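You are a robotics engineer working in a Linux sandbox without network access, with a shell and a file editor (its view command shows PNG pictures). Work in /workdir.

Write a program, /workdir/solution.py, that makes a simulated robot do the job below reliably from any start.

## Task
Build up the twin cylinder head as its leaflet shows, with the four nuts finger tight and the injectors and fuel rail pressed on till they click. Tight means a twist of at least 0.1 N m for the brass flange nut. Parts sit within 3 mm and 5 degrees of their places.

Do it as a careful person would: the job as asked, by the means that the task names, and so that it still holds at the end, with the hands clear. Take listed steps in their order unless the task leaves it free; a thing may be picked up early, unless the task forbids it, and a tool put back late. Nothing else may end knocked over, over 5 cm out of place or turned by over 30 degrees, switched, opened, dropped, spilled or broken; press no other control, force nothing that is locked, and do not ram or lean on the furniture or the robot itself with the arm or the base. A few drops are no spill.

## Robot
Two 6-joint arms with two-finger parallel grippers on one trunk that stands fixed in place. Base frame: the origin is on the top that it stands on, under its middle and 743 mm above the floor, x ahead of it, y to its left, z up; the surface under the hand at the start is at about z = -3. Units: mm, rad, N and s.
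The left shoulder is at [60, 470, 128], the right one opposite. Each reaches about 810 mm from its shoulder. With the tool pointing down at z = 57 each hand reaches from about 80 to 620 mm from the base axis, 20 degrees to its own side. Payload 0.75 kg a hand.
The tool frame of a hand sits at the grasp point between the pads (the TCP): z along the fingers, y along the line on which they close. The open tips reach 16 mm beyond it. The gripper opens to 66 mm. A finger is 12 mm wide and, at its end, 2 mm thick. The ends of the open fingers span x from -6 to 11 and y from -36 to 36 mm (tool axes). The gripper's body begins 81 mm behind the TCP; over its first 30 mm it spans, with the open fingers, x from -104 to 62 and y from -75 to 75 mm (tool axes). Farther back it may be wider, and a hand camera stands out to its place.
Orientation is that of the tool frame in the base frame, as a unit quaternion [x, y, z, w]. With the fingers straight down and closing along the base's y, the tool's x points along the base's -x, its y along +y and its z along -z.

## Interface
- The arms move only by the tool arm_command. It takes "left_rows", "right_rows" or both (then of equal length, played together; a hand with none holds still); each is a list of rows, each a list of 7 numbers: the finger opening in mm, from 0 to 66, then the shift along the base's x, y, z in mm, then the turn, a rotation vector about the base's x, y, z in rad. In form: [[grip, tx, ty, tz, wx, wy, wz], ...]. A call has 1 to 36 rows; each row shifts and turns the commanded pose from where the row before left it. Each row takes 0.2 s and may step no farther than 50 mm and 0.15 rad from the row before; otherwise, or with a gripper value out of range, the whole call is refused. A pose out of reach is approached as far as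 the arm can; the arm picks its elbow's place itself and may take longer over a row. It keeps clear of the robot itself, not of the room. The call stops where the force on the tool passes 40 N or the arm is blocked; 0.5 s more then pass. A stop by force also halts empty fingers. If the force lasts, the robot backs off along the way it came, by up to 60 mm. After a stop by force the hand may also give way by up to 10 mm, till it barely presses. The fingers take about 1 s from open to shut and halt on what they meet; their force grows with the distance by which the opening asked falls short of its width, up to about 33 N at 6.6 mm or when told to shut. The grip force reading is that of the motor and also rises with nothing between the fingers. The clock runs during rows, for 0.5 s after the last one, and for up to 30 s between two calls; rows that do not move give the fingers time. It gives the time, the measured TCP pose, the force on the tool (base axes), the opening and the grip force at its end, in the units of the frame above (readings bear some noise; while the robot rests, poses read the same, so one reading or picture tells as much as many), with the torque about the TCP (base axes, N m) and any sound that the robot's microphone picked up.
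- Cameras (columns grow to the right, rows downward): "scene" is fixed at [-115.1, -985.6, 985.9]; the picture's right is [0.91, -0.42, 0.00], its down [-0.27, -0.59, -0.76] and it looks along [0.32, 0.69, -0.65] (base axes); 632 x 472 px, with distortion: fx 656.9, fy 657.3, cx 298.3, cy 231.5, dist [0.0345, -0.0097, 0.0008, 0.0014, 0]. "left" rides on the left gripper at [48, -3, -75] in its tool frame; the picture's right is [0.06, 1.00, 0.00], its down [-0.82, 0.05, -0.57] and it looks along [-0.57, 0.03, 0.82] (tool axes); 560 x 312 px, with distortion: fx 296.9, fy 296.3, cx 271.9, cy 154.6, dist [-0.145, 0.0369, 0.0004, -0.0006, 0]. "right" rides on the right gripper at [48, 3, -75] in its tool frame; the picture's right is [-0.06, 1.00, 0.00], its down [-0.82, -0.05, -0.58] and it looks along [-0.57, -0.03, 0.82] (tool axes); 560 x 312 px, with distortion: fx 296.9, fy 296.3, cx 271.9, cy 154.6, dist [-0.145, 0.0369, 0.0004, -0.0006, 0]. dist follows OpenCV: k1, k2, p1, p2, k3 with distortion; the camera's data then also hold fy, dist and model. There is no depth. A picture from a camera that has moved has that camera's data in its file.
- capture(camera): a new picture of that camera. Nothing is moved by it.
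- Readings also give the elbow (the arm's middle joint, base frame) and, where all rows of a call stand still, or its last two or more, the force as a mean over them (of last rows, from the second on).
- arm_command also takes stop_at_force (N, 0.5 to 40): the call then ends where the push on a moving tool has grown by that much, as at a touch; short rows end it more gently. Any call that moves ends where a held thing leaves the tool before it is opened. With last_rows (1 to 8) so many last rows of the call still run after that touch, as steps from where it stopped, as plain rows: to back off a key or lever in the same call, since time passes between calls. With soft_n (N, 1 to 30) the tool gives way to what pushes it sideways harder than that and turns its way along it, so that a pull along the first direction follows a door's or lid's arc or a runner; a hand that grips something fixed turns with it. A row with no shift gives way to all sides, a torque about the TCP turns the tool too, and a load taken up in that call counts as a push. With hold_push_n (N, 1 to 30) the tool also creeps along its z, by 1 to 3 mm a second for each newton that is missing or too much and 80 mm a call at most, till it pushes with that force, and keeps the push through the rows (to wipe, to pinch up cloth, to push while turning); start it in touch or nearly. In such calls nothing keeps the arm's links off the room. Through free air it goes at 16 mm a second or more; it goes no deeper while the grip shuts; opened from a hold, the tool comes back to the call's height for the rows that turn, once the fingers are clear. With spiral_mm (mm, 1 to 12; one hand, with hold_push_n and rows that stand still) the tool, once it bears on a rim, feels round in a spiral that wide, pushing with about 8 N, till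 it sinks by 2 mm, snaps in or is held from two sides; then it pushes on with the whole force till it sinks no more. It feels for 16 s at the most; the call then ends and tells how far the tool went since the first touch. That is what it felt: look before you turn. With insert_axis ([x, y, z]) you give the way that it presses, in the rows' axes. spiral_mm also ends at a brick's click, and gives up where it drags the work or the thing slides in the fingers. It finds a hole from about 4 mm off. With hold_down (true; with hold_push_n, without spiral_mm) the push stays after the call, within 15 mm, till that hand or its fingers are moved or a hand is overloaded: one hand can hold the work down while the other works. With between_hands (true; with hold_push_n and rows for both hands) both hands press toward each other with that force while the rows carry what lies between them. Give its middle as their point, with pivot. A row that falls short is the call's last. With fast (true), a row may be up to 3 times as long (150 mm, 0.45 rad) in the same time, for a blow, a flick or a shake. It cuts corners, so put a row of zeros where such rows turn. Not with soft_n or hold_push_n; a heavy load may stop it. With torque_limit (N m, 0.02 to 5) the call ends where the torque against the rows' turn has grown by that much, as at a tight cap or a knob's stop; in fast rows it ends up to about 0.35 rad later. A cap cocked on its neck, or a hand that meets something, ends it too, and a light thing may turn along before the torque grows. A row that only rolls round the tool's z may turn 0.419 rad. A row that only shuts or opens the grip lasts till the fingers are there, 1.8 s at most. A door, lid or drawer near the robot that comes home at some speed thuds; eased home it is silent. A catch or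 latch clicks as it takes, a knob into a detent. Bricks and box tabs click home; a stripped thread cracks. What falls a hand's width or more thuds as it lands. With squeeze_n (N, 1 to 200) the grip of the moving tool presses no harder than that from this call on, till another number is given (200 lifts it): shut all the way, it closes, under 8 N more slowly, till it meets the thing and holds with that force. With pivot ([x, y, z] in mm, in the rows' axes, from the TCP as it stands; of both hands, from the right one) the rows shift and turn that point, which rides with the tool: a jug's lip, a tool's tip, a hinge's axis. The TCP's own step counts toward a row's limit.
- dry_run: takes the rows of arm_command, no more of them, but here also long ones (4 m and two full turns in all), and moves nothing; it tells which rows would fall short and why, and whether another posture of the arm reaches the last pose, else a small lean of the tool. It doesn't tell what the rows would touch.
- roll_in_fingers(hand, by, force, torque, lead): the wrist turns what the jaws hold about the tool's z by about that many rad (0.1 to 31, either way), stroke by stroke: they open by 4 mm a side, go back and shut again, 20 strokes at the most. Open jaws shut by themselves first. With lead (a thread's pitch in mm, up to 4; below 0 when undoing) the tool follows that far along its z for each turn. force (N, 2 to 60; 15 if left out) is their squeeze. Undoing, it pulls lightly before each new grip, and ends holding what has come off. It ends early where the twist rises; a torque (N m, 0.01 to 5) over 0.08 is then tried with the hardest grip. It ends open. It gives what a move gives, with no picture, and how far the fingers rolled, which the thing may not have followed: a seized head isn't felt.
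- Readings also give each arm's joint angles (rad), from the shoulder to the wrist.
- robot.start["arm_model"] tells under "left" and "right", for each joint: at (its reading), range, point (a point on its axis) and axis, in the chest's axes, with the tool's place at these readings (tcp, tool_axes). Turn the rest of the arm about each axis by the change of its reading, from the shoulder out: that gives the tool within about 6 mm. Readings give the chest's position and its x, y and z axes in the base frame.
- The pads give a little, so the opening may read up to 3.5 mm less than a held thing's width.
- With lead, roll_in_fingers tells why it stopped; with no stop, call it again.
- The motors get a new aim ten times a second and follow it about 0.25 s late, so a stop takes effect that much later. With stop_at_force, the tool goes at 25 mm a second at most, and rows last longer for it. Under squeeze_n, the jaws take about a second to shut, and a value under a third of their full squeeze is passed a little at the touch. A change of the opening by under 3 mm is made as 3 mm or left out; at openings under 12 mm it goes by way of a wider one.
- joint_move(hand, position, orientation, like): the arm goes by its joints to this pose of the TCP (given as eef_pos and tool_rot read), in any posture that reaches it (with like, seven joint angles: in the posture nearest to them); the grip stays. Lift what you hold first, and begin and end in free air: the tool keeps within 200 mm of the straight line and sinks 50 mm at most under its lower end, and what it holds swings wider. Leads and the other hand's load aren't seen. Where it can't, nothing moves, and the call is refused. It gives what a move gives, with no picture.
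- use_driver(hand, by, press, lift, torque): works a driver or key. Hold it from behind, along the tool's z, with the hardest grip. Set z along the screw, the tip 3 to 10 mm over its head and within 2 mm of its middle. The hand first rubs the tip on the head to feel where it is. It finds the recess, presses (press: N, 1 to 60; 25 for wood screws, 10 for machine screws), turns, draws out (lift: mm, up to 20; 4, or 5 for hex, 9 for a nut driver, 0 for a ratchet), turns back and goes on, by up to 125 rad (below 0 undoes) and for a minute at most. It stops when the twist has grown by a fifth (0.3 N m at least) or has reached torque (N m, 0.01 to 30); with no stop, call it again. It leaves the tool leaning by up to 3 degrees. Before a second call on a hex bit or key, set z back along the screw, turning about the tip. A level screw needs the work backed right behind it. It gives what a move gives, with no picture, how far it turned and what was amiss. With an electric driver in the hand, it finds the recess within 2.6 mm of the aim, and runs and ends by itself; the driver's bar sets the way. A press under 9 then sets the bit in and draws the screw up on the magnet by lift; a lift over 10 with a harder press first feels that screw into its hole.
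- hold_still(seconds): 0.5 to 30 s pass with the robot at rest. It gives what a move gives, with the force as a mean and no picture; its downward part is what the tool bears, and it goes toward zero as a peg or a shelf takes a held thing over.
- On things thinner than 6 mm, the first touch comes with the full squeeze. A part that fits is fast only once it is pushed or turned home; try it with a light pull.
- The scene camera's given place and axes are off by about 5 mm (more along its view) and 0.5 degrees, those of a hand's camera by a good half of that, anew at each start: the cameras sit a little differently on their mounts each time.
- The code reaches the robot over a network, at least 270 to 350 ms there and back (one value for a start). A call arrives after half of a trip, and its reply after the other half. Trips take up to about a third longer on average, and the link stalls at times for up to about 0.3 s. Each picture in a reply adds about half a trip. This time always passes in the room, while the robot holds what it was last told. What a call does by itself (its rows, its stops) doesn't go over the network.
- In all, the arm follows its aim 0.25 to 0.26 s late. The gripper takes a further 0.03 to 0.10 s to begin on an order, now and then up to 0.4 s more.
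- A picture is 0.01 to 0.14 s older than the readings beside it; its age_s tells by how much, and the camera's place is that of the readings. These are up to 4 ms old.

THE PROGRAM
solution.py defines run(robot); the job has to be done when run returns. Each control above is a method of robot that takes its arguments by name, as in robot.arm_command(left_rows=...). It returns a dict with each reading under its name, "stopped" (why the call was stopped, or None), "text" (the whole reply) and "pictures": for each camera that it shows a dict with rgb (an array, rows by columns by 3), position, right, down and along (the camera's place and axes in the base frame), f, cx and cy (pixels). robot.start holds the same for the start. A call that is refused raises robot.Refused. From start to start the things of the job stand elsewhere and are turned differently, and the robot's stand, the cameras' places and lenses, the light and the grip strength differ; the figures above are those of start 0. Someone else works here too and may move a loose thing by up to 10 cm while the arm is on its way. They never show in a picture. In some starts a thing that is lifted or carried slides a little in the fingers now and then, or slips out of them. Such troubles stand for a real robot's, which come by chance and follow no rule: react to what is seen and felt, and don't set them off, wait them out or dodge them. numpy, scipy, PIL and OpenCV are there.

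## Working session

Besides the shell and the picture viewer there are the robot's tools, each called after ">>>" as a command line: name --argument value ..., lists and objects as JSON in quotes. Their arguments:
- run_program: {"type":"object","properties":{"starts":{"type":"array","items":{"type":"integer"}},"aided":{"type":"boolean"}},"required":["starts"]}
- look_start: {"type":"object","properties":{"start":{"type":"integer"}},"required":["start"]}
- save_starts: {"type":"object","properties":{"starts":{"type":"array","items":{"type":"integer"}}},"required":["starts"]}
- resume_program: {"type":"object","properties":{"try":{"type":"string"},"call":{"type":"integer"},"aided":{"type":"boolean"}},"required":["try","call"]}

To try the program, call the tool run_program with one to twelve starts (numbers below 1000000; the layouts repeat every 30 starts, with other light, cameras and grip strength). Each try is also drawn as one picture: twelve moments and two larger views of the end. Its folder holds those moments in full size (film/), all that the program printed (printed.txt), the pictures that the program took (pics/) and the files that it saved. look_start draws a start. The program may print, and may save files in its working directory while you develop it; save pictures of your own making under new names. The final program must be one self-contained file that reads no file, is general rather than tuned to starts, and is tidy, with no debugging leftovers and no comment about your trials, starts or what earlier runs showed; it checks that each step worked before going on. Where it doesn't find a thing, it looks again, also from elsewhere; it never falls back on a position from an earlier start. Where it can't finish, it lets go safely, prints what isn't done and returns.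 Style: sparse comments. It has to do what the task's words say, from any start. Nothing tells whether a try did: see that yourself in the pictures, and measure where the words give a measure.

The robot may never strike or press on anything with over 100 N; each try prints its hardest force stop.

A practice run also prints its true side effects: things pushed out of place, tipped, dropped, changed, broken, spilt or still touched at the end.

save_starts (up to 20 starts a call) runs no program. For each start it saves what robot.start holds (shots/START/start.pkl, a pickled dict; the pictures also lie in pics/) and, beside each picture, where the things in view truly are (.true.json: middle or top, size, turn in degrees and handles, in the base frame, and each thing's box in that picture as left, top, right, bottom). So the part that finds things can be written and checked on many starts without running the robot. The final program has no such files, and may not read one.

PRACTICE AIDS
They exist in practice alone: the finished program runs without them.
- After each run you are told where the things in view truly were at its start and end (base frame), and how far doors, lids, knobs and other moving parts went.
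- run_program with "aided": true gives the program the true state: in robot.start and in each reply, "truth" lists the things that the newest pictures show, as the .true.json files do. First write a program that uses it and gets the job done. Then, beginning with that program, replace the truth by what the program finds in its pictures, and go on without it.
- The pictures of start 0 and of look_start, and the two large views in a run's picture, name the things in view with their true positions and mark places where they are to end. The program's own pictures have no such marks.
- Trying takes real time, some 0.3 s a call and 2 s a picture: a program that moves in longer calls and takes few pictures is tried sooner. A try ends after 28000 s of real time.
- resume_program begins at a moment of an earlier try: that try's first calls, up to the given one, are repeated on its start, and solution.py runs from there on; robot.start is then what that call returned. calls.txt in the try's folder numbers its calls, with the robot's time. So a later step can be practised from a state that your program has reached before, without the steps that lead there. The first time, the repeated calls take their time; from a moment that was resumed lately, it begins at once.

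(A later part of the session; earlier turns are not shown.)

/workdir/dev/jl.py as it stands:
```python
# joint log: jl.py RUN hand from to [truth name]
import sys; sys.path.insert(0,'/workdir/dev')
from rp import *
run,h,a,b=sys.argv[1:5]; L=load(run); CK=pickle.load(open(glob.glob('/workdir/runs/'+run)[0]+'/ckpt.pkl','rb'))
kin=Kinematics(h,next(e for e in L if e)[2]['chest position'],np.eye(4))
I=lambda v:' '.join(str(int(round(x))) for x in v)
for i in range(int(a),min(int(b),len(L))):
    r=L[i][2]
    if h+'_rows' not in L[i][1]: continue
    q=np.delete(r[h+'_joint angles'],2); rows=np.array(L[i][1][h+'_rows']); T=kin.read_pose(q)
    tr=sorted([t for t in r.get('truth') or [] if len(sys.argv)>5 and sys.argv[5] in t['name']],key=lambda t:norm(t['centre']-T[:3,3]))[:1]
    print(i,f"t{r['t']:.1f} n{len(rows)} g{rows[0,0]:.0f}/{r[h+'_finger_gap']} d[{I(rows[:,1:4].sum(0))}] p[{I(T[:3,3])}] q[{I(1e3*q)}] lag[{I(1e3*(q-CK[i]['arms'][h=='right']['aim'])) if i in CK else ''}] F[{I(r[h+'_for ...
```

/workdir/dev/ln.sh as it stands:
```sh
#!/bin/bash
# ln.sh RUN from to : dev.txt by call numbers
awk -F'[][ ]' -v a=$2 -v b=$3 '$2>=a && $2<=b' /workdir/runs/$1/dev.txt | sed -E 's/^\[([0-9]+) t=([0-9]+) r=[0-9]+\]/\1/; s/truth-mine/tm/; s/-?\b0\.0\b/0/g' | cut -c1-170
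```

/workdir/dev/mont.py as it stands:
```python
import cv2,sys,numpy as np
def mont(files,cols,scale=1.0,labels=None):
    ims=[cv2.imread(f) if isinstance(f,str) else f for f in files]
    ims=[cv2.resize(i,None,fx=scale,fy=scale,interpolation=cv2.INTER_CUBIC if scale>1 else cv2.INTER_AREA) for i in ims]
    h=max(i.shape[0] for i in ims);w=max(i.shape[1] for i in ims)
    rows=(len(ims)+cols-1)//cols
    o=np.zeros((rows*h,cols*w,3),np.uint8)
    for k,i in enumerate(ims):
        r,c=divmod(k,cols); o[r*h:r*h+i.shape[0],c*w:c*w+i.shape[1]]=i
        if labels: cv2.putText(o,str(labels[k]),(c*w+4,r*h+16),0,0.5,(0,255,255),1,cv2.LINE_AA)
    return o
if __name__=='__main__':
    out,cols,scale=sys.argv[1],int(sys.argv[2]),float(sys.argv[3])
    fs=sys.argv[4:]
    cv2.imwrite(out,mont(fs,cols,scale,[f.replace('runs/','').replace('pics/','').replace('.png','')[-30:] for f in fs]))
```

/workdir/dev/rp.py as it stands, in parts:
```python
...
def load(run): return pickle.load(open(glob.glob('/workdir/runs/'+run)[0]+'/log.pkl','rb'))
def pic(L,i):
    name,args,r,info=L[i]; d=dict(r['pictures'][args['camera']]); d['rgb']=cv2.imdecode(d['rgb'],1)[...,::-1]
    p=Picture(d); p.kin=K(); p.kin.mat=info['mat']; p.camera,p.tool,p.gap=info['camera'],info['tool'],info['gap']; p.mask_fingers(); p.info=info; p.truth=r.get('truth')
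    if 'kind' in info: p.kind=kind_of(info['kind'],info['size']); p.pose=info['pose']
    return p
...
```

>>> run_program --starts '[139,140,141,142,143,144,145,147,148,149,156,162]' --aided true

```text
start 139: the simulator could not run this start; take another

start 140: the program ran to its end; ended at 1643 s after 803 calls; force stops 0; side effects: none; picture: runs/039_start140/film.png
truly, at the start (base frame, mm): shimmed tappet middle [469.0, 337.0, 4.0], turned -107.0 degrees; shimmed tappet middle [520.0, 104.0, 4.0], turned -16.0 degrees; shimmed tappet middle [233.0, 313.0, 4.0], turned -96.0 degrees; shimmed tappet middle [594.0, 228.0, 4.0], turned 113.0 degrees; camshaft middle [341.0, 205.0, 31.0], turned -175.0 degrees; cam bearing cap middle [141.0, -1.0, 0.0], turned 53.0 degrees; cam bearing cap middle [82.0, -151.0, 0.0], turned -22.0 degrees; brass flange nut middle [391.0, -354.0, -3.0], turned -98.0 degrees; brass flange nut middle [403.0, -271.0, -3.0], turned 94.0 degrees; brass flange nut middle [131.0, -107.0, -3.0], turned -75.0 degrees; brass flange nut middle [327.0, -245.0, -3.0], turned 143.0 degrees; port injector middle [451.0, -60.0, 0.0], turned -35.0 degrees; port injector middle [627.0, -302.0, 0.0], turned -99.0 degrees; fuel rail middle [205.0, -323.0, 1.0], turned -174.0 degrees; long lead boot middle [310.0, 451.0, 0.0], turned -4.0 degrees; long lead boot middle [227.0, 457.0, 0.0], turned -4.0 degrees
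truly, at the end (base frame, mm): shimmed tappet middle [343.0, -91.0, 70.0], turned 149.0 degrees; shimmed tappet middle [350.0, 29.0, 70.0], turned 59.0 degrees; shimmed tappet middle [345.0, -52.0, 70.0], turned 129.0 degrees; shimmed tappet middle [348.0, -10.0, 70.0], turned 49.0 degrees; camshaft middle [348.0, -10.0, 100.0], turned -94.0 degrees; cam bearing cap middle [352.0, 65.0, 110.0], turned 86.0 degrees; cam bearing cap middle [341.0, -127.0, 110.0], turned -93.0 degrees; brass flange nut middle [317.0, -125.0, 126.0], turned -134.0 degrees; brass flange nut middle [364.0, -128.0, 126.0], turned 151.0 degrees; brass flange nut middle [329.0, 66.0, 126.0], turned -122.0 degrees; brass flange nut middle [376.0, 63.0, 126.0], turned -9.0 degrees; port injector middle [263.0, -67.0, 54.0], turned -94.0 degrees; port injector middle [268.0, 15.0, 54.0], turned -92.0 degrees; fuel rail middle [270.0, -26.0, 90.0], turned 87.0 degrees; long lead boot middle [353.0, 457.0, 0.0], turned -4.0 degrees; long lead boot middle [310.0, 451.0, 0.0], turned -4.0 degrees
The cylinder head is built up.

start 141: the program ran to its end; ended at 1898 s after 874 calls; force stops 0; side effects: none; picture: runs/039_start141/film.png
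truly, at the start (base frame, mm): shimmed tappet middle [489.0, 469.0, 11.0], turned 82.0 degrees; shimmed tappet middle [362.0, 325.0, 11.0], turned 94.0 degrees; shimmed tappet middle [537.0, 144.0, 11.0], turned 154.0 degrees; shimmed tappet middle [703.0, 271.0, 11.0], turned 134.0 degrees; camshaft middle [455.0, 293.0, 23.0], turned -82.0 degrees; cam bearing cap middle [470.0, 70.0, 7.0], turned -168.0 degrees; cam bearing cap middle [514.0, -22.0, 7.0], turned -25.0 degrees; brass flange nut middle [131.0, -168.0, 4.0], turned 50.0 degrees; brass flange nut middle [453.0, -125.0, 4.0], turned -125.0 degrees; brass flange nut middle [423.0, -186.0, 4.0], turned 28.0 degrees; brass flange nut middle [174.0, -244.0, 4.0], turned 108.0 degrees; port injector middle [514.0, -235.0, 7.0], turned -59.0 degrees; port injector middle [254.0, -271.0, 7.0], turned -4.0 degrees; fuel rail middle [226.0, -85.0, 8.0], turned -22.0 degrees; cylinder head leaflet middle [684.0, 3.0, 136.0], turned -96.0 degrees
truly, at the end (base frame, mm): shimmed tappet middle [369.0, 57.0, 73.0], turned -160.0 degrees; shimmed tappet middle [360.0, -19.0, 73.0], turned -19.0 degrees; shimmed tappet middle [364.0, 17.0, 73.0], turned -15.0 degrees; shimmed tappet middle [372.0, 94.0, 73.0], turned 50.0 degrees; camshaft middle [368.0, 57.0, 102.0], turned -96.0 degrees; cam bearing cap middle [376.0, 127.0, 111.0], turned -96.0 degrees; cam bearing cap middle [356.0, -53.0, 111.0], turned -96.0 degrees; brass flange nut middle [354.0, 130.0, 127.0], turned -93.0 degrees; brass flange nut middle [378.0, -55.0, 127.0], turned 120.0 degrees; brass flange nut middle [398.0, 125.0, 127.0], turned -159.0 degrees; port injector middle [286.0, 7.0, 58.0], turned -95.0 degrees; port injector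 middle [294.0, 84.0, 58.0], turned -94.0 degrees; fuel rail middle [294.0, 45.0, 93.0], turned 84.0 degrees; long lead boot middle [352.0, 520.0, 8.0], turned -6.0 degrees; long lead boot middle [312.0, 533.0, 8.0], turned -6.0 degrees; long lead boot middle [395.0, 524.0, 8.0], turned -6.0 degrees
The cylinder head is built up.

start 142: the program ran to its end; ended at 473 s after 226 calls; force stops 1, the hardest at 46 N; side effects: none; picture: runs/039_start142/film.png
truly, at the start (base frame, mm): shimmed tappet middle [511.0, 390.0, 10.0], turned 128.0 degrees; shimmed tappet middle [227.0, 217.0, 10.0], turned 94.0 degrees; shimmed tappet middle [414.0, 358.0, 10.0], turned -179.0 degrees; shimmed tappet middle [170.0, 263.0, 10.0], turned -65.0 degrees; camshaft middle [427.0, 184.0, 22.0], turned 121.0 degrees; cam bearing cap middle [608.0, -293.0, 7.0], turned 111.0 degrees; cam bearing cap middle [199.0, -98.0, 7.0], turned -78.0 degrees; brass flange nut middle [224.0, 52.0, 4.0], turned 121.0 degrees; brass flange nut middle [85.0, -253.0, 4.0], turned -11.0 degrees; brass flange nut middle [396.0, -448.0, 4.0], turned -131.0 degrees; brass flange nut middle [356.0, -454.0, 4.0], turned -19.0 degrees; port injector middle [494.0, -179.0, 7.0], turned -157.0 degrees; port injector middle [313.0, -367.0, 7.0], turned 174.0 degrees; fuel rail middle [341.0, -272.0, 8.0], turned -20.0 degrees; cylinder head leaflet middle [691.0, 12.0, 123.0], turned -94.0 degrees; long lead boot middle [313.0, 446.0, 7.0], turned -1.0 degrees
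truly, at the end (base frame, mm): shimmed tappet middle [368.0, -56.0, 78.0], turned 38.0 degrees; shimmed tappet middle [369.0, 27.0, 78.0], turned 120.0 degrees; shimmed tappet middle [366.0, -95.0, 78.0], turned 45.0 degrees; shimmed tappet middle [369.0, -13.0, 78.0], turned 123.0 degrees; camshaft middle [264.0, 104.0, 26.0], turned -163.0 degrees; cam bearing cap middle [608.0, -293.0, 7.0], turned 111.0 degrees; cam bearing cap middle [199.0, -98.0, 7.0], turned -78.0 degrees; brass flange nut middle [224.0, 52.0, 4.0], turned 121.0 degrees; brass flange nut middle [396.0, -448.0, 4.0], turned -131.0 degrees; brass flange nut middle [356.0, -454.0, 4.0], turned -19.0 degrees; port injector middle [494.0, -179.0, 7.0], turned -157.0 degrees; port injector middle [313.0, -367.0, 7.0], turned 174.0 degrees; fuel rail middle [341.0, -272.0, 8.0], turned -20.0 degrees; long lead boot middle [313.0, 446.0, 7.0], turned -1.0 degrees; long lead boot middle [355.0, 453.0, 7.0], turned -1.0 degrees; long lead boot middle [271.0, 455.0, 7.0], turned -1.0 degrees
Stopped (camshaft: the arm was blocked). Not fitted: 1 x camshaft, 2 x cap, 4 x nut, 2 x injector, 1 x fuel rail.

start 143: the program ran to its end; ended at 1673 s after 834 calls; force stops 0; side effects: none; picture: runs/039_start143/film.png
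truly, at the start (base frame, mm): shimmed tappet middle [469.0, 70.0, 8.0], turned -169.0 degrees; shimmed tappet middle [215.0, 371.0, 8.0], turned 131.0 degrees; shimmed tappet middle [386.0, 473.0, 8.0], turned -101.0 degrees; shimmed tappet middle [503.0, 251.0, 8.0], turned -165.0 degrees; camshaft middle [301.0, 247.0, 20.0], turned 14.0 degrees; cam bearing cap middle [399.0, -124.0, 5.0], turned 18.0 degrees; cam bearing cap middle [278.0, -155.0, 5.0], turned 103.0 degrees; brass flange nut middle [181.0, 69.0, 2.0], turned 20.0 degrees; brass flange nut middle [166.0, -142.0, 2.0], turned 148.0 degrees; brass flange nut middle [176.0, -48.0, 2.0], turned 46.0 degrees; brass flange nut middle [297.0, -229.0, 2.0], turned -157.0 degrees; port injector middle [122.0, 14.0, 5.0], turned 177.0 degrees; port injector middle [173.0, -212.0, 5.0], turned -107.0 degrees; fuel rail middle [473.0, -388.0, 6.0], turned 126.0 degrees; cylinder head leaflet middle [649.0, 65.0, 127.0], turned -89.0 degrees
truly, at the end (base frame, mm): shimmed tappet middle [329.0, 42.0, 69.0], turned -34.0 degrees; shimmed tappet middle [329.0, 117.0, 69.0], turned 64.0 degrees; shimmed tappet middle [330.0, 6.0, 69.0], turned 116.0 degrees; shimmed tappet middle [329.0, 81.0, 69.0], turned 31.0 degrees; camshaft middle [329.0, 81.0, 97.0], turned -89.0 degrees; cam bearing cap middle [330.0, -27.0, 106.0], turned -89.0 degrees; cam bearing cap middle [328.0, 150.0, 106.0], turned 90.0 degrees; brass flange nut middle [307.0, 150.0, 121.0], turned 73.0 degrees; brass flange nut middle [352.0, -27.0, 121.0], turned 52.0 degrees; brass flange nut middle [350.0, 150.0, 121.0], turned 8.0 degrees; brass flange nut middle [309.0, -27.0, 121.0], turned 126.0 degrees; port injector middle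 [255.0, 23.0, 54.0], turned -90.0 degrees; port injector middle [255.0, 98.0, 54.0], turned -89.0 degrees; fuel rail middle [259.0, 61.0, 88.0], turned 91.0 degrees; long lead boot middle [302.0, 548.0, 6.0], turned 1.0 degrees; long lead boot middle [260.0, 540.0, 6.0], turned 1.0 degrees
The cylinder head is built up.

start 144: the simulator could not run this start; take another

start 145: the program ran to its end; ended at 1876 s after 878 calls; force stops 0; side effects: none; picture: runs/039_start145/film.png
truly, at the start (base frame, mm): shimmed tappet middle [501.0, 217.0, 8.0], turned 131.0 degrees; shimmed tappet middle [244.0, 125.0, 8.0], turned 61.0 degrees; shimmed tappet middle [290.0, 453.0, 8.0], turned 75.0 degrees; shimmed tappet middle [302.0, 369.0, 8.0], turned 130.0 degrees; camshaft middle [415.0, 292.0, 33.0], turned 178.0 degrees; cam bearing cap middle [221.0, 3.0, 5.0], turned -41.0 degrees; cam bearing cap middle [342.0, -157.0, 5.0], turned 42.0 degrees; brass flange nut middle [430.0, -171.0, 2.0], turned 137.0 degrees; brass flange nut middle [454.0, -220.0, 2.0], turned -133.0 degrees; brass flange nut middle [469.0, -17.0, 2.0], turned 142.0 degrees; brass flange nut middle [475.0, -106.0, 2.0], turned -32.0 degrees; port injector middle [342.0, -332.0, 5.0], turned -61.0 degrees; port injector middle [337.0, -75.0, 5.0], turned 56.0 degrees; fuel rail middle [151.0, -152.0, 6.0], turned -155.0 degrees; cylinder head leaflet middle [669.0, 13.0, 129.0], turned -90.0 degrees
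truly, at the end (base frame, mm): shimmed tappet middle [369.0, 88.0, 69.0], turned 154.0 degrees; shimmed tappet middle [370.0, 123.0, 69.0], turned -4.0 degrees; shimmed tappet middle [368.0, 48.0, 69.0], turned 93.0 degrees; shimmed tappet middle [366.0, 13.0, 69.0], turned 16.0 degrees; camshaft middle [369.0, 87.0, 97.0], turned -92.0 degrees; cam bearing cap middle [370.0, 156.0, 106.0], turned 89.0 degrees; cam bearing cap middle [366.0, -19.0, 106.0], turned 88.0 degrees; brass flange nut middle [349.0, 156.0, 121.0], turned 60.0 degrees; brass flange nut middle [344.0, -19.0, 121.0], turned 43.0 degrees; brass flange nut middle [387.0, -20.0, 121.0], turned 29.0 degrees; brass flange nut middle [392.0, 155.0, 121.0], turned 112.0 degrees; port injector middle [295.0, 108.0, 54.0], turned -94.0 degrees; port injector middle [293.0, 33.0, 54.0], turned -90.0 degrees; fuel rail middle [298.0, 70.0, 88.0], turned 89.0 degrees; long lead boot middle [318.0, 549.0, 6.0], turned -2.0 degrees; long lead boot middle [360.0, 555.0, 6.0], turned -2.0 degrees
The cylinder head is built up.

start 147: the program ran to its end; ended at 1762 s after 889 calls; force stops 1, the hardest at 40 N; side effects: none; picture: runs/039_start147/film.png
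truly, at the start (base frame, mm): shimmed tappet middle [85.0, 125.0, 10.0], turned -2.0 degrees; shimmed tappet middle [116.0, -89.0, 10.0], turned 154.0 degrees; shimmed tappet middle [333.0, 236.0, 10.0], turned 51.0 degrees; shimmed tappet middle [415.0, 162.0, 10.0], turned -8.0 degrees; camshaft middle [367.0, 95.0, 36.0], turned -178.0 degrees; cam bearing cap middle [394.0, -370.0, 6.0], turned -64.0 degrees; cam bearing cap middle [455.0, -100.0, 6.0], turned 86.0 degrees; brass flange nut middle [577.0, -416.0, 3.0], turned 126.0 degrees; brass flange nut middle [494.0, -455.0, 3.0], turned 72.0 degrees; brass flange nut middle [204.0, -246.0, 3.0], turned 163.0 degrees; brass flange nut middle [387.0, -300.0, 3.0], turned -65.0 degrees; port injector middle [434.0, -47.0, 6.0], turned -112.0 degrees; port injector middle [538.0, -320.0, 6.0], turned 7.0 degrees; fuel rail middle [485.0, -192.0, 7.0], turned -44.0 degrees; long lead boot middle [252.0, 344.0, 7.0], turned 2.0 degrees; long lead boot middle [293.0, 354.0, 7.0], turned 2.0 degrees
truly, at the end (base frame, mm): shimmed tappet middle [337.0, -152.0, 73.0], turned 112.0 degrees; shimmed tappet middle [338.0, -189.0, 73.0], turned 71.0 degrees; shimmed tappet middle [335.0, -111.0, 73.0], turned 104.0 degrees; shimmed tappet middle [333.0, -74.0, 73.0], turned -102.0 degrees; camshaft middle [335.0, -112.0, 102.0], turned -88.0 degrees; cam bearing cap middle [332.0, -41.0, 111.0], turned -88.0 degrees; cam bearing cap middle [340.0, -223.0, 111.0], turned 93.0 degrees; brass flange nut middle [317.0, -224.0, 127.0], turned 14.0 degrees; brass flange nut middle [310.0, -41.0, 127.0], turned -21.0 degrees; brass flange nut middle [355.0, -39.0, 127.0], turned -112.0 degrees; brass flange nut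 middle [362.0, -222.0, 127.0], turned -63.0 degrees; port injector middle [260.0, -173.0, 58.0], turned -90.0 degrees; port injector middle [257.0, -96.0, 58.0], turned -84.0 degrees; fuel rail middle [263.0, -134.0, 93.0], turned 92.0 degrees; long lead boot middle [293.0, 354.0, 7.0], turned 2.0 degrees; long lead boot middle [252.0, 344.0, 7.0], turned 2.0 degrees
The cylinder head is built up.

start 148: the program ran to its end; ended at 1550 s after 818 calls; force stops 0; side effects: none; picture: runs/039_start148/film.png
truly, at the start (base frame, mm): shimmed tappet middle [157.0, -62.0, 10.0], turned -37.0 degrees; shimmed tappet middle [614.0, 147.0, 10.0], turned 126.0 degrees; shimmed tappet middle [476.0, -112.0, 10.0], turned 12.0 degrees; shimmed tappet middle [501.0, 11.0, 10.0], turned 156.0 degrees; camshaft middle [142.0, 223.0, 23.0], turned 141.0 degrees; cam bearing cap middle [320.0, -294.0, 7.0], turned -123.0 degrees; cam bearing cap middle [461.0, -252.0, 7.0], turned 176.0 degrees; brass flange nut middle [384.0, -291.0, 4.0], turned -52.0 degrees; brass flange nut middle [111.0, -282.0, 4.0], turned 169.0 degrees; brass flange nut middle [368.0, -432.0, 4.0], turned 19.0 degrees; brass flange nut middle [253.0, -301.0, 4.0], turned -126.0 degrees; port injector middle [405.0, -226.0, 7.0], turned -28.0 degrees; port injector middle [108.0, -183.0, 7.0], turned 54.0 degrees; fuel rail middle [537.0, -511.0, 8.0], turned -175.0 degrees; long lead boot middle [328.0, 378.0, 7.0], turned -4.0 degrees; long lead boot middle [285.0, 373.0, 7.0], turned -4.0 degrees
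truly, at the end (base frame, mm): shimmed tappet middle [322.0, -50.0, 77.0], turned 1.0 degrees; shimmed tappet middle [313.0, -170.0, 77.0], turned -78.0 degrees; shimmed tappet middle [319.0, -89.0, 77.0], turned -91.0 degrees; shimmed tappet middle [316.0, -131.0, 77.0], turned 51.0 degrees; camshaft middle [319.0, -89.0, 107.0], turned -94.0 degrees; cam bearing cap middle [311.0, -206.0, 117.0], turned -94.0 degrees; cam bearing cap middle [325.0, -14.0, 117.0], turned -93.0 degrees; brass flange nut middle [287.0, -204.0, 133.0], turned -74.0 degrees; brass flange nut middle [348.0, -16.0, 133.0], turned -75.0 degrees; brass flange nut middle [301.0, -13.0, 133.0], turned -179.0 degrees; brass flange nut middle [334.0, -207.0, 133.0], turned 92.0 degrees; port injector middle [234.0, -145.0, 61.0], turned -95.0 degrees; port injector middle [240.0, -64.0, 61.0], turned -93.0 degrees; fuel rail middle [241.0, -104.0, 97.0], turned 86.0 degrees; long lead boot middle [328.0, 378.0, 7.0], turned -4.0 degrees; long lead boot middle [285.0, 373.0, 7.0], turned -4.0 degrees
The cylinder head is built up.

start 149: the program ran to its end; ended at 1826 s after 903 calls; force stops 0; side effects: none; picture: runs/039_start149/film.png
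truly, at the start (base frame, mm): shimmed tappet middle [382.0, 303.0, 6.0], turned -111.0 degrees; shimmed tappet middle [109.0, 146.0, 6.0], turned 178.0 degrees; shimmed tappet middle [211.0, 212.0, 6.0], turned -28.0 degrees; shimmed tappet middle [519.0, -31.0, 6.0], turned -173.0 degrees; camshaft middle [287.0, 53.0, 15.0], turned -172.0 degrees; cam bearing cap middle [449.0, -288.0, 3.0], turned 18.0 degrees; cam bearing cap middle [477.0, -427.0, 3.0], turned 113.0 degrees; brass flange nut middle [395.0, -348.0, 0.0], turned 176.0 degrees; brass flange nut middle [164.0, -214.0, 0.0], turned 122.0 degrees; brass flange nut middle [607.0, -413.0, 0.0], turned 89.0 degrees; brass flange nut middle [344.0, -456.0, 0.0], turned 114.0 degrees; port injector middle [428.0, -554.0, 3.0], turned 126.0 degrees; port injector middle [344.0, -300.0, 3.0], turned 71.0 degrees; fuel rail middle [698.0, -363.0, 4.0], turned -29.0 degrees; long lead boot middle [302.0, 373.0, 4.0], turned 5.0 degrees; long lead boot middle [261.0, 361.0, 4.0], turned 5.0 degrees
truly, at the end (base frame, mm): shimmed tappet middle [368.0, -90.0, 66.0], turned -100.0 degrees; shimmed tappet middle [375.0, -164.0, 66.0], turned -22.0 degrees; shimmed tappet middle [372.0, -129.0, 66.0], turned 144.0 degrees; shimmed tappet middle [365.0, -55.0, 66.0], turned 61.0 degrees; camshaft middle [368.0, -91.0, 93.0], turned -85.0 degrees; cam bearing cap middle [378.0, -196.0, 102.0], turned 95.0 degrees; cam bearing cap middle [361.0, -23.0, 102.0], turned -85.0 degrees; brass flange nut middle [383.0, -21.0, 117.0], turned -15.0 degrees; brass flange nut middle [357.0, -198.0, 117.0], turned 89.0 degrees; brass flange nut middle [399.0, -194.0, 117.0], turned -37.0 degrees; brass flange nut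 middle [341.0, -25.0, 117.0], turned -78.0 degrees; port injector middle [294.0, -80.0, 51.0], turned -87.0 degrees; port injector middle [301.0, -153.0, 51.0], turned -83.0 degrees; fuel rail middle [301.0, -116.0, 85.0], turned 96.0 degrees; long lead boot middle [302.0, 373.0, 4.0], turned 5.0 degrees; long lead boot middle [261.0, 361.0, 4.0], turned 5.0 degrees
The cylinder head is built up.

start 156: the simulator could not run this start; take another

start 162: the program ran to its end; ended at 1908 s after 922 calls; force stops 1, the hardest at 44 N; side effects: none; picture: runs/039_start162/film.png
truly, at the start (base frame, mm): shimmed tappet middle [319.0, 312.0, 8.0], turned -44.0 degrees; shimmed tappet middle [246.0, 346.0, 8.0], turned 11.0 degrees; shimmed tappet middle [476.0, -27.0, 8.0], turned 12.0 degrees; shimmed tappet middle [131.0, 144.0, 8.0], turned -149.0 degrees; camshaft middle [534.0, 342.0, 18.0], turned -87.0 degrees; cam bearing cap middle [258.0, -281.0, 4.0], turned 126.0 degrees; cam bearing cap middle [465.0, -139.0, 4.0], turned 168.0 degrees; brass flange nut middle [442.0, 93.0, 1.0], turned -28.0 degrees; brass flange nut middle [569.0, -381.0, 1.0], turned -136.0 degrees; brass flange nut middle [173.0, 23.0, 1.0], turned 61.0 degrees; brass flange nut middle [331.0, -339.0, 1.0], turned 148.0 degrees; port injector middle [571.0, -312.0, 4.0], turned 120.0 degrees; port injector middle [394.0, -371.0, 4.0], turned 3.0 degrees; fuel rail middle [409.0, -202.0, 5.0], turned 75.0 degrees; cylinder head leaflet middle [638.0, -17.0, 117.0], turned -93.0 degrees
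truly, at the end (base frame, mm): shimmed tappet middle [342.0, -25.0, 74.0], turned -30.0 degrees; shimmed tappet middle [345.0, 57.0, 74.0], turned -50.0 degrees; shimmed tappet middle [341.0, -64.0, 74.0], turned -134.0 degrees; shimmed tappet middle [343.0, 18.0, 74.0], turned -76.0 degrees; camshaft middle [343.0, 17.0, 105.0], turned -92.0 degrees; cam bearing cap middle [347.0, 93.0, 115.0], turned 88.0 degrees; cam bearing cap middle [339.0, -100.0, 115.0], turned -92.0 degrees; brass flange nut middle [363.0, -101.0, 131.0], turned -161.0 degrees; brass flange nut middle [316.0, -99.0, 131.0], turned -86.0 degrees; brass flange nut middle [322.0, 94.0, 131.0], turned -17.0 degrees; brass flange nut middle [370.0, 92.0, 131.0], turned -80.0 degrees; port injector middle [260.0, -41.0, 58.0], turned -94.0 degrees; port injector middle [263.0, 40.0, 58.0], turned -90.0 degrees; fuel rail middle [266.0, -1.0, 95.0], turned 88.0 degrees; long lead boot middle [335.0, 484.0, 4.0], turned -2.0 degrees; long lead boot middle [293.0, 478.0, 4.0], turned -2.0 degrees
The cylinder head is built up.
```

```bash
cd /workdir; ls runs | grep 039; for s in 139 144 156; do ls -la runs/039_start$s 2>&1 | head -12; tail -n 4 runs/039_start$s/dev.txt | cut -c1-200; done; df -h /workdir /tmp | cat; free -m; python3 dev/sm.py 039
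```

```text
039_start139
039_start140
039_start141
039_start142
039_start143
039_start144
039_start145
039_start147
039_start148
039_start149
039_start156
039_start162
total 192
drwxr-xr-x   4 agent agent   4096 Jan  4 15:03 .
drwxr-xr-x 117 agent agent   4096 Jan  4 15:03 ..
drwxr-xr-x   2 agent agent  36864 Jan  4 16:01 .link
-rw-r--r--   1 agent agent  16018 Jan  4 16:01 dev.txt
drwxr-xr-x   2 agent agent  12288 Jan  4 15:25 pics
-rw-r--r--   1 agent agent      0 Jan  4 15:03 printed.txt
-rw-r--r--   1 agent agent 115708 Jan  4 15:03 solution.py
[586 t=1122 r=1011]   twist q6 2.61 [-23.0 -95.7 71.5] gap 11.7  [127.0]
[589 t=1127 r=1054]  sight 0.62 [-0.4 -0.3 4.0] yaw 28 truth-mine [0.9 -0.2 0.1] tilt 0 yaw 29.0
[595 t=1149 r=1183]   twist q6 2.61 [-22.9 -94.7 72.8] gap 11.7  [126.0]
[598 t=1167 r=3489]  sight 0.65 [-0.7 -0.4 1.9] yaw 28 truth-mine [1.3 -0.0 1.2] tilt 0 yaw 89.0
total 192
drwxr-xr-x   4 agent agent   4096 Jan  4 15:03 .
drwxr-xr-x 117 agent agent   4096 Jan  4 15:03 ..
drwxr-xr-x   2 agent agent  36864 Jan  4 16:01 .link
-rw-r--r--   1 agent agent  14544 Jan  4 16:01 dev.txt
drwxr-xr-x   2 agent agent  12288 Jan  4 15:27 pics
-rw-r--r--   1 agent agent      0 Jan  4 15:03 printed.txt
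-rw-r--r--   1 agent agent 115708 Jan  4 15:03 solution.py
[553 t=1061 r=961] SETBACK in spot : it wasn't where it should be
[563 t=1113 r=3455]  found 0.38@203,-543/1 0.26@391,-526/-0 0.24@398,-405/-0 0.21@377,-330/-0 0.19@383,-278/-0 0.17@326,-156/1
[563 t=1113 r=3455] seek nut [228.9 -475.8 53.8] missing 0 [202.8 -543.4 5.0] up 1.0
[563 t=1113 r=3456] plan right cost 18 grip 2 from [202.8 -543.4 5.0] (6.0, 0, 0) stage [275.0 -400.0 -0.9]
total 192
drwxr-xr-x   4 agent agent   4096 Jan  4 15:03 .
drwxr-xr-x 117 agent agent   4096 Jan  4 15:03 ..
drwxr-xr-x   2 agent agent  36864 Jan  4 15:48 .link
-rw-r--r--   1 agent agent  15484 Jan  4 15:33 dev.txt
drwxr-xr-x   2 agent agent  12288 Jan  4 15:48 pics
-rw-r--r--   1 agent agent      0 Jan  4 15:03 printed.txt
-rw-r--r--   1 agent agent 115708 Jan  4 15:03 solution.py
[565 t=1090 r=1044]  sight 0.65 [0.0 -0.4 1.7] yaw 21 truth-mine [-2.1 0.2 0.8] tilt 0 yaw -159.0
[570 t=1104 r=1102]   twist q6 2.61 [-22.9 -94.3 68.7] gap 12.2  [129.0]
[573 t=1114 r=1445]  sight 0.66 [-0.0 -0.5 0.5] yaw 18 truth-mine [-2.0 0.3 1.0] tilt 0 yaw -99.0
[577 t=1182 r=1819]   twist q6 1.65 [-27.1 -91.8 69.0] gap 12.2 STOP [128.0]
Filesystem      Size  Used Avail Use% Mounted on
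/dev/vda        252G  9.9G   72G  13% /
/dev/vda        252G  9.9G   72G  13% /
               total        used        free      shared  buff/cache   available
Mem:            3984         358        3016          13         853        3626
Swap:              0           0           0
039_start139 [320.8 14.3 70.9 -2.5 96.8] pics 29 missing [0, 0, 0, 0, 0, 0]
 82 tap: L1g2 m.56/z1/r1(0) | 107 tap: L0g0 ~ m.46/z2/r1(0) | 129 tap: L0g0 ~ m.45/z1/r1(0) | 153 tap: L0g0 ~ m.39/z2/r1(0) | 178 cam: L0g41 L1g39 m.41/z-0/r0(0) | 208 cap: R7g20s [211 spot : it wasn't where it should be] seek0 R10g20s L2g20 ~ m.58/z-0/r1(0) | 270 cap: R2g20 m.64/z-1/r1(0) | 296 nut: R7g0s L0g0 | 424 nut: R8g0s L0g0 | 539 nut: R3g0
039_start140 [347.7 -28.4 72.0 -3.1 101.7] pics 29 missing [0, 0, 0, 0, 0, 0]
 82 tap: L2g5 m.55/z1/r1(0) | 109 tap: L2g3 [111 spot : it wasn't where it should be] seek0 L4g3 ~ m.71/z2/r0(0) | 146 tap: L1g2 m.50/z1/r1(0) | 171 tap: L3g5 [181 pick : the fingers didn't get round it] L7g5 ~ m.40/z1/r1(0) | 213 cam: L4g33 224!   6 (left ) held thing left tool [224 pick : it slipped out of the fingers] L4g33 240!   6 (left ) held thing left tool [240 pick : it slipped out of the fingers] L4g33 m.57/z-1/r1(2) | 275 cap: L0g20 m.54/z-1/r1(0) | 300 cap: R0g20 ~ ~ m.59/z-1/r1(0) | 331 nut: L3g0 | 412 nut: R8g0s L0g0 | 506 nut: R0g0 | 580 nut: R0g0 | 649 inj: R20g132s L1g3 snap m.55/z1/r2(0) | 709 inj: R19g85s ~ R1g2 ~ snap m.54/z2/r0(0) | 766 fue: R5g63 ~ m.88/z1/r0(0) snap m.73/z1/r1(0) end 803 t1643 r3805
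039_start141 [365.0 37.2 75.8 -6.3 96.2] pics 28 missing [0, 0, 0, 0, 0, 0]
 82 tap: L1g2 m.46/z2/r1(0) | 113 tap: L2g2 ~ m.34/z1/r0(0) | 139 tap: L5g0 m.34/z1/r1(0) | 161 tap: L12g6s L0g0 m.35/z2/r1(0) | 202 cam: L0g40 m.50/z-0/r2(2) | 229 cap: R3g25 ~ ~ m.52/z-1/r0(0) | 256 cap: L7g20 m.55/z-0/r0(0) | 285 nut: R7g0s L0g0 | 390 nut: R7g0s L0g0 | 498 nut: R0g0 | 590 nut: R1g0 R0g0 | 692 inj: R14g139s L1g2 ~ snap m.58/z1/r1(0) | 746 inj: R24g99s R12g134s L1g2 snap m.58/z1/r1(0) | 817 fue: R13g66s L5g68 ~ m.69/z3/r1(0) snap m.86/z2/r0(0) end 874 t1897 r4010
039_start142 [366.3 -35.9 79.8 -2.0 103.2] pics 29 missing [0, 0, 0, 0, 0, 0]
 82 tap: L3g7 ~ m.44/z2/r1(0) | 110 tap: L2g5 m.85/z-3/r1(0) | 136 tap: L1g2 m.45/z2/r1(0) | 161 tap: L0g0 m.12/z-1/r1(0) | 187 cam: L16g40s L10g36 210!   1 (left ) arm was blocked [210 lower : the arm was blocked] 213!   8 (left ) arm was blocked [213 travel : the arm was blocked] 216!   5 (left ) force on tool passed its limit at 46  [216 travel : the arm was blocked] 219!   6 (left ) arm was blocked [219 travel : the arm was blocked] [219 install : camshaft: the arm was blocked] end 226 t472 r494
039_start143 [329.5 65.5 71.0 1.0 93.7] pics 28 missing [0, 0, 0, 0, 0, 0]
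 82 tap: L0g0 ~ m.55/z2/r1(0) | 111 tap: L0g1 m.48/z2/r1(0) | 138 tap: L1g0 ~ m.36/z2/r0(0) | 166 tap: L1g2 m.41/z2/r1(0) | 189 cam: L3g40 m.64/z-0/r1(1) | 221 cap: R7g20s L0g20 m.55/z-0/r1(0) | 267 cap: R1g20 m.56/z-0/r2(0) | 297 nut: L0g0 | 385 nut: L0g0 | 476 nut: R0g0 | 572 nut: R0g0 | 665 inj: R13g132s L1g2 ~ snap m.66/z2/r0(0) | 717 inj: R12g139s ~ L1g2 snap m.65/z2/r0(0) | 776 fue: R13g66s L5g68 m.53/z2/r1(0) snap m.75/z3/r1(0) end 834 t1673 r3882
039_start144 [278.8 -43.3 73.1 -5.6 92.0] pics 26 missing [0, 0, 0, 0, 0, 0]
 82 tap: R0g0 m.48/z2/r0(0) | 110 tap: L1g2 ~ m.52/z2/r0(0) | 138 tap: L0g0 m.43/z2/r1(0) | 163 tap: L0g0 m.41/z2/r1(0) | 190 cam: L0g41 m.45/z-0/r0(1) | 225 cap: R4g22 m.48/z0/r0(0) | 248 cap: R1g20 m.60/z0/r0(0) | 274 nut: R1g0 332!   9 (right ) force on tool passed its limit at 46 334!   13 (right ) force on tool passed its limit at 4 [334 run_down : the arm was blocked] | 375 nut: R5g1 | 470 nut: R1g0 | 551 nut: R23g6s [553 spot : it wasn't where it should be] seek0 R18g2s
039_start145 [371.8 62.7 71.4 -2.3 93.1] pics 27 missing [0, 0, 0, 0, 0, 0]
 82 tap: L1g1 ~ m.25/z1/r1(0) | 107 tap: L0g0 ~ m.36/z10/r12(10) [133 inspect : it doesn't sit right] L11g0s L2g0 m.24/z1/r0(0) | 177 tap: L0g0 m.40/z2/r1(0) | 200 tap: L1g0 ~ m.32/z1/r1(0) | 228 cam: L0g40 m.56/z-0/r0(0) | 255 cap: L0g20 m.55/z-1/r1(0) | 283 cap: R1g20 ~ m.61/z-0/r1(0) | 313 nut: R8g0s [315 spot : it wasn't where it should be] seek0 R10g0s L2g0 409!   5 (left ) held thing left tool [409 twist : it slipped out of the fingers] | 421 nut: R8g0s L0g0 | 517 nut: R3g0 R1g0 | 616 nut: R12g4s R13g7s R1g0 | 719 inj: R18g211s ~ L1g2 snap m.66/z1/r0(0) | 773 inj: R22g169s L1g2 snap m.63/z1/r1(0) | 837 fue: R8g60 m.79/z2/r0(0) snap m.81/z2/r0(0) end 878 t1876 r3914
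039_start147 [329.1 -134.8 75.3 1.8 96.9] pics 27 missing [0, 0, 0, 0, 0, 0]
 80 tap: R0g0 m.59/z1/r0(0) | 104 tap: R1g2 ~ m.44/z1/r1(0) | 131 tap: L4g4 m.55/z1/r1(0) | 160 tap: L8g0s R0g0 m.58/z0/r1(0) | 209 cam: L8g40s R0g40 m.45/z-0/r3(1) | 268 cap: R0g20 m.54/z-0/r1(0) | 295 cap: R1g20 m.63/z-1/r0(0) | 326 nut: R0g0 | 411 nut: R0g0 | 491 nut: R1g0 558!   1 (right ) force on tool passed its limit at 40 | 570 nut: R1g0 R9g2s R0g0 | 668 inj: R14g132s ~ R0g2 R1g3 ~ m.58/z2/r2(0) snap m.60/z1/r1(0) | 736 inj: R23g156s R12g139s ~ R0g2 snap m.53/z2/r10(0) [812 inspect : it doesn't sit right] R5g0 R4g2 829! heard pop snap m.55/z2/r0(0) | 848 fue: R6g67 ~ m.76/z3/r1(0) snap m.79/z2/r0(0) end 889 t1762 r3889
039_start148 [311.7 -110.7 79.0 -4.5 101.7] pics 25 missing [0, 0, 0, 0, 0, 0]
 80 tap: R0g0 m.52/z1/r2(0) | 102 tap: R1g0 m.49/z1/r1(0) | 128 tap: R3g5 m.50/z2/r1(0) | 153 tap: L11g4s [156 spot : it wasn't where it should be] seek0 L11g1s R2g0 m.54/z1/r1(0) | 215 cam: L11g41s R0g41 R1g39 m.50/z-1/r0(1) | 272 cap: R1g20 m.53/z-0/r1(0) | 295 cap: R2g22 m.68/z-0/r1(0) | 322 nut: R0g0 | 402 nut: R1g0 R1g1 429!   5 (right ) held thing left tool [429 twist : it slipped out of the fingers] | 496 nut: R1g0 | 565 nut: R2g1 R1g0 | 643 inj: R12g137s R0g3 R1g3 ~ m.58/z2/r0(0) snap m.59/z0/r0(0) | 710 inj: R24g102s R12g139s R0g3 R1g3 snap m.57/z1/r1(0) | 780 fue: R5g65 m.70/z3/r0(0) snap m.78/z2/r0(0) end 818 t1549 r3785
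039_start149 [373.1 -103.7 68.3 5.6 91.9] pics 28 missing [0, 0, 0, 0, 0, 0]
 82 tap: R3g2 m.50/z1/r0(0) | 108 tap: L7g0s R0g0 m.55/z2/r0(0) | 152 tap: L8g0s R0g0 [175 spot : it wasn't where it should be] seek0 R3g1 ~ m.46/z1/r0(0) | 214 tap: R10g5s R0g0 m.60/z1/r0(0) | 257 cam: L11g34s L11g39s R0g40 m.42/z-1/r8(7) [316 inspect : it doesn't sit right] R3g40 m.38/z-0/r5(2) [347 inspect : it doesn't sit right] R5g41 m.49/z-1/r3(4) | 377 cap: R1g22 m.61/z-0/r1(0) | 402 cap: R1g20 m.66/z-1/r1(0) | 423 nut: R0g0 | 507 nut: R1g0 | 591 nut: R0g0 | 669 nut: R0g0 | 753 inj: R13g132s R1g2 ~ snap m.50/z1/r0(0) | 807 inj: R13g134s R1g2 R3g4 ~ snap m.54/z1/r1(0) | 863 fue: R7g62 m.70/z1/r1(0) snap m.84/z1/r0(0) end 903 t1826 r4036
039_start156 [351.8 -60.4 72.9 -6.3 101.7] pics 28 missing [0, 0, 0, 0, 0, 0]
 82 tap: L7g4 ~ m.52/z1/r1(0) | 110 tap: L2g5 m.54/z1/r1(0) | 135 tap: L1g2 ~ m.46/z2/r0(0) | 161 tap: L9g2 ~ 185F ~ 197!   16 (left ) force on tool passed its limit at 47 ~ 197F [199 lower : it wouldn't go into its place] L12g5 ~ m.37/z1/r1(0) | 234 cam: L9g33 m.43/z-1/r0(0) | 262 cap: R6g12 m.52/z-0/r0(0) | 287 cap: R21g34 m.56/z-1/r0(0) | 314 nut: R7g0s L0g0 | 410 nut: R8g0s L0g0 | 509 nut: R0g0
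039_start162 [343.6 2.1 76.4 -0.8 102.2] pics 35 missing [0, 0, 0, 0, 0, 0]
 98 tap: R3g3 ~ m.19/z1/r0(0) | 128 tap: L1g2 ~ m.44/z2/r1(0) | 154 tap: L0g0 m.43/z2/r1(0) | 179 tap: L0g1 m.69/z1/r1(0) | 204 cam: L1g36 229F m.54/z-0/r0(1) | 251 cap: R8g20s L0g20 ~ m.51/z-1/r1(0) | 301 cap: R2g20 m.60/z-1/r2(0) | 328 nut: L0g0 422!   1 (left ) force on tool passed its limit at 44  [422 run_down : the arm was blocked] | 447 nut: R8g0s L0g0 | 563 nut: R0g0 | 661 nut: L12g5s R0g0 | 771 inj: R14g139s L1g3 ~ snap m.44/z2/r1(0) | 822 inj: R15g197s ~ R0g2 snap m.49/z1/r0(0) | 878 fue: R6g63 ~ m.71/z2/r0(0) snap m.71/z1/r0(0) end 922 t1908 r3968
```

```bash
cd /workdir; dev/ln.sh 039_start142 187 226; python3 dev/jl.py 039_start142 left 203 214 camshaft; python3 dev/rp.py 4 330 039_start142 189 191 196 198 200 202 204 206 2>&1 | tail -1
```

```text
187  misfit 0.12 [-0.3 1.5 -0.7] [-0.8 -0.4 0] tm [0.9 0.6 2.3] tilt 0 yaw 120.0
187 DONE tappet
187 == install camshaft [0 0 28.7]
187 plan left cost 16 grip 40 from [424.7 188.8 20.1] (6.0, 0, 0) stage [143.9 110.6 19.1]
189  spot 0.52 [-1.4 -0.1 1.4] z -0.6 tm [3.7 -4.6 0.5] tilt 10 yaw 121.0
189 plan left cost 10 grip 36 from [423.3 188.6 21.5] (6.0, 0, 0) SEAT
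191  spot 0.54 [-0.3 -0.2 0.1] z -0.5 tm [4.0 -4.5 0.4] tilt 10 yaw 121.0
193  spot 0.52 [0 -0.2 0] z -0.5 tm [4.1 -4.3 0.4] tilt 10 yaw 121.0
202  grasp 0.56 gap 0.4 [1.0 0.2 -0.2][0.4 -0.8 0.2] at [41.5 228.8 -57.0] tm [4.5 -3.9 1.4] tilt 9 yaw 121.0
204  feel 0.63 gap 0.4 [1.0 0.2 -0.2][0.4 -0.8 0.2] at [42.3 226.4 -28.3] tm [4.8 -3.5 0.7] tilt 9 yaw 121.0
207  feel 0.50 gap 0.4 [1.0 0.2 -0.2][0.4 -0.8 0.2] at [0.5 -1.3 71.0] tm [0.7 9.0 0] tilt 2 yaw -91.0
210   ! {'stopped': 'stopped in row 1 (left hand): the arm was blocked'}
210 SETBACK in lower : the arm was blocked
213   ! {'stopped': 'stopped in row 8 (left hand): the arm was blocked'}
213 SETBACK in travel : the arm was blocked
216   ! {'stopped': 'stopped in row 5 (left hand): the force on the tool passed its limit at 46 N (the readings are from after the stop)'}
216 SETBACK in travel : the arm was blocked
219   ! {'stopped': 'stopped in row 6 (left hand): the arm was blocked'}
219 SETBACK in travel : the arm was blocked
219 SETBACK in install : camshaft: the arm was blocked
226 end cpu 42.54
203 t425.8 n6 g0/53.6 d[5 -4 68] p[438 167 84] q[576 510 1339 250 1325 -2051] lag[-1 29 3 2 -3 1] F[2 -1 -11]  tr[429 182 52] 9 121
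205 t435.1 n36 g0/53.6 d[-84 -141 106] p[359 21 219] q[1045 630 675 -171 1712 1011] lag[468 149 -661 -419 384 3063] F[1 -1 -6]  tr[364 -6 193] 2 -91
206 t436.6 n3 g0/53.6 d[5 -10 -40] p[364 11 179] q[1047 651 773 -171 1599 1026] lag[-1 -27 -10 -1 5 -2] F[1 -1 -5]  tr[368 -16 153] 2 -91
208 t439.6 n5 g0/53.6 d[-1 4 8] p[365 14 141] q[1045 653 895 -175 1501 1051] lag[-3 30 -6 1 2 -1] F[9 -16 -6]  tr[368 -14 114] 3 -91
209 t440.7 n1 g0/53.6 d[0 0 17] p[365 13 143] q[1045 653 888 -175 1506 1056] lag[-2 30 7 1 -3 -1] F[4 -7 -12]  tr[369 -14 117] 3 -91
210 t442.2 n1 g0/53.6 d[-3 3 6] p[364 12 144] q[1049 653 887 -176 1506 1054] lag[0 -18 -5 -1 0 0] F[1 0 -7] in row 1  tr[368 -15 117] 3 -91
211 t443.3 n1 g0/53.6 d[0 0 11] p[363 12 143] q[1049 653 887 -173 1508 1054] lag[0 0 0 3 2 0] F[0 0 -7]  tr[367 -15 117] 3 -91
212 t445.5 n6 g0/53.6 d[-1 -1 12] p[363 13 161] q[1047 665 805 -169 1588 1033] lag[-2 -26 26 2 -11 2] F[-6 8 -11]  tr[366 -14 135] 4 -91
213 t448.0 n36 g0/53.6 d[80 153 -19] p[354 30 188] q[1040 665 712 -159 1754 956] lag[0 -18 -5 -1 0 0] F[-2 2 -7] in row 8  tr[356 6 160] 9 -93
KeyError: 'camera'
```

```bash
cd /workdir; ls runs/039_start142/film; python3 - <<'EOF'
import sys; sys.path.insert(0,'/workdir/dev')
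from rp import *
L=load('039_start142')
for i in 207,208,209,210,213,216: r=L[i][2]; print(i,r.get('right_eef_pos'),r.get('right_joint angles'),r.get('left_elbow'))
ims=[pic(L,i).rgb[...,::-1] for i in (204,207)]
fs=sorted(glob.glob('/workdir/runs/039_start142/film/*'))
ims+=[cv2.imread(f) for f in fs[-3:-1]]
cv2.imwrite('/workdir/v/a.jpg',mont([cv2.resize(i,None,fx=560/i.shape[1],fy=560/i.shape[1]) for i in ims],2,1))
EOF
```

```text
00_0s.png
01_20s.png
02_46s.png
03_69s.png
04_99s.png
05_119s.png
06_148s.png
07_212s.png
08_273s.png
09_322s.png
10_405s.png
11_473s.png
207 None None None
208 [339.0, -410.1, 331.2] [0.204, -0.342, 0.0, 1.59, 0.01, 1.667, -0.009] [175.0, 270.9, 329.9]
209 [339.0, -410.1, 331.2] [0.204, -0.342, 0.0, 1.59, 0.01, 1.667, -0.009] [175.0, 270.9, 329.9]
210 [339.0, -410.1, 331.2] [0.204, -0.342, 0.0, 1.59, 0.01, 1.665, -0.009] [175.0, 270.9, 329.9]
213 [339.0, -410.1, 331.2] [0.204, -0.342, 0.0, 1.59, 0.01, 1.665, -0.009] [177.0, 270.0, 328.0]
216 [339.0, -410.0, 331.2] [0.204, -0.342, 0.0, 1.59, 0.01, 1.665, -0.009] [177.1, 268.1, 325.1]
```

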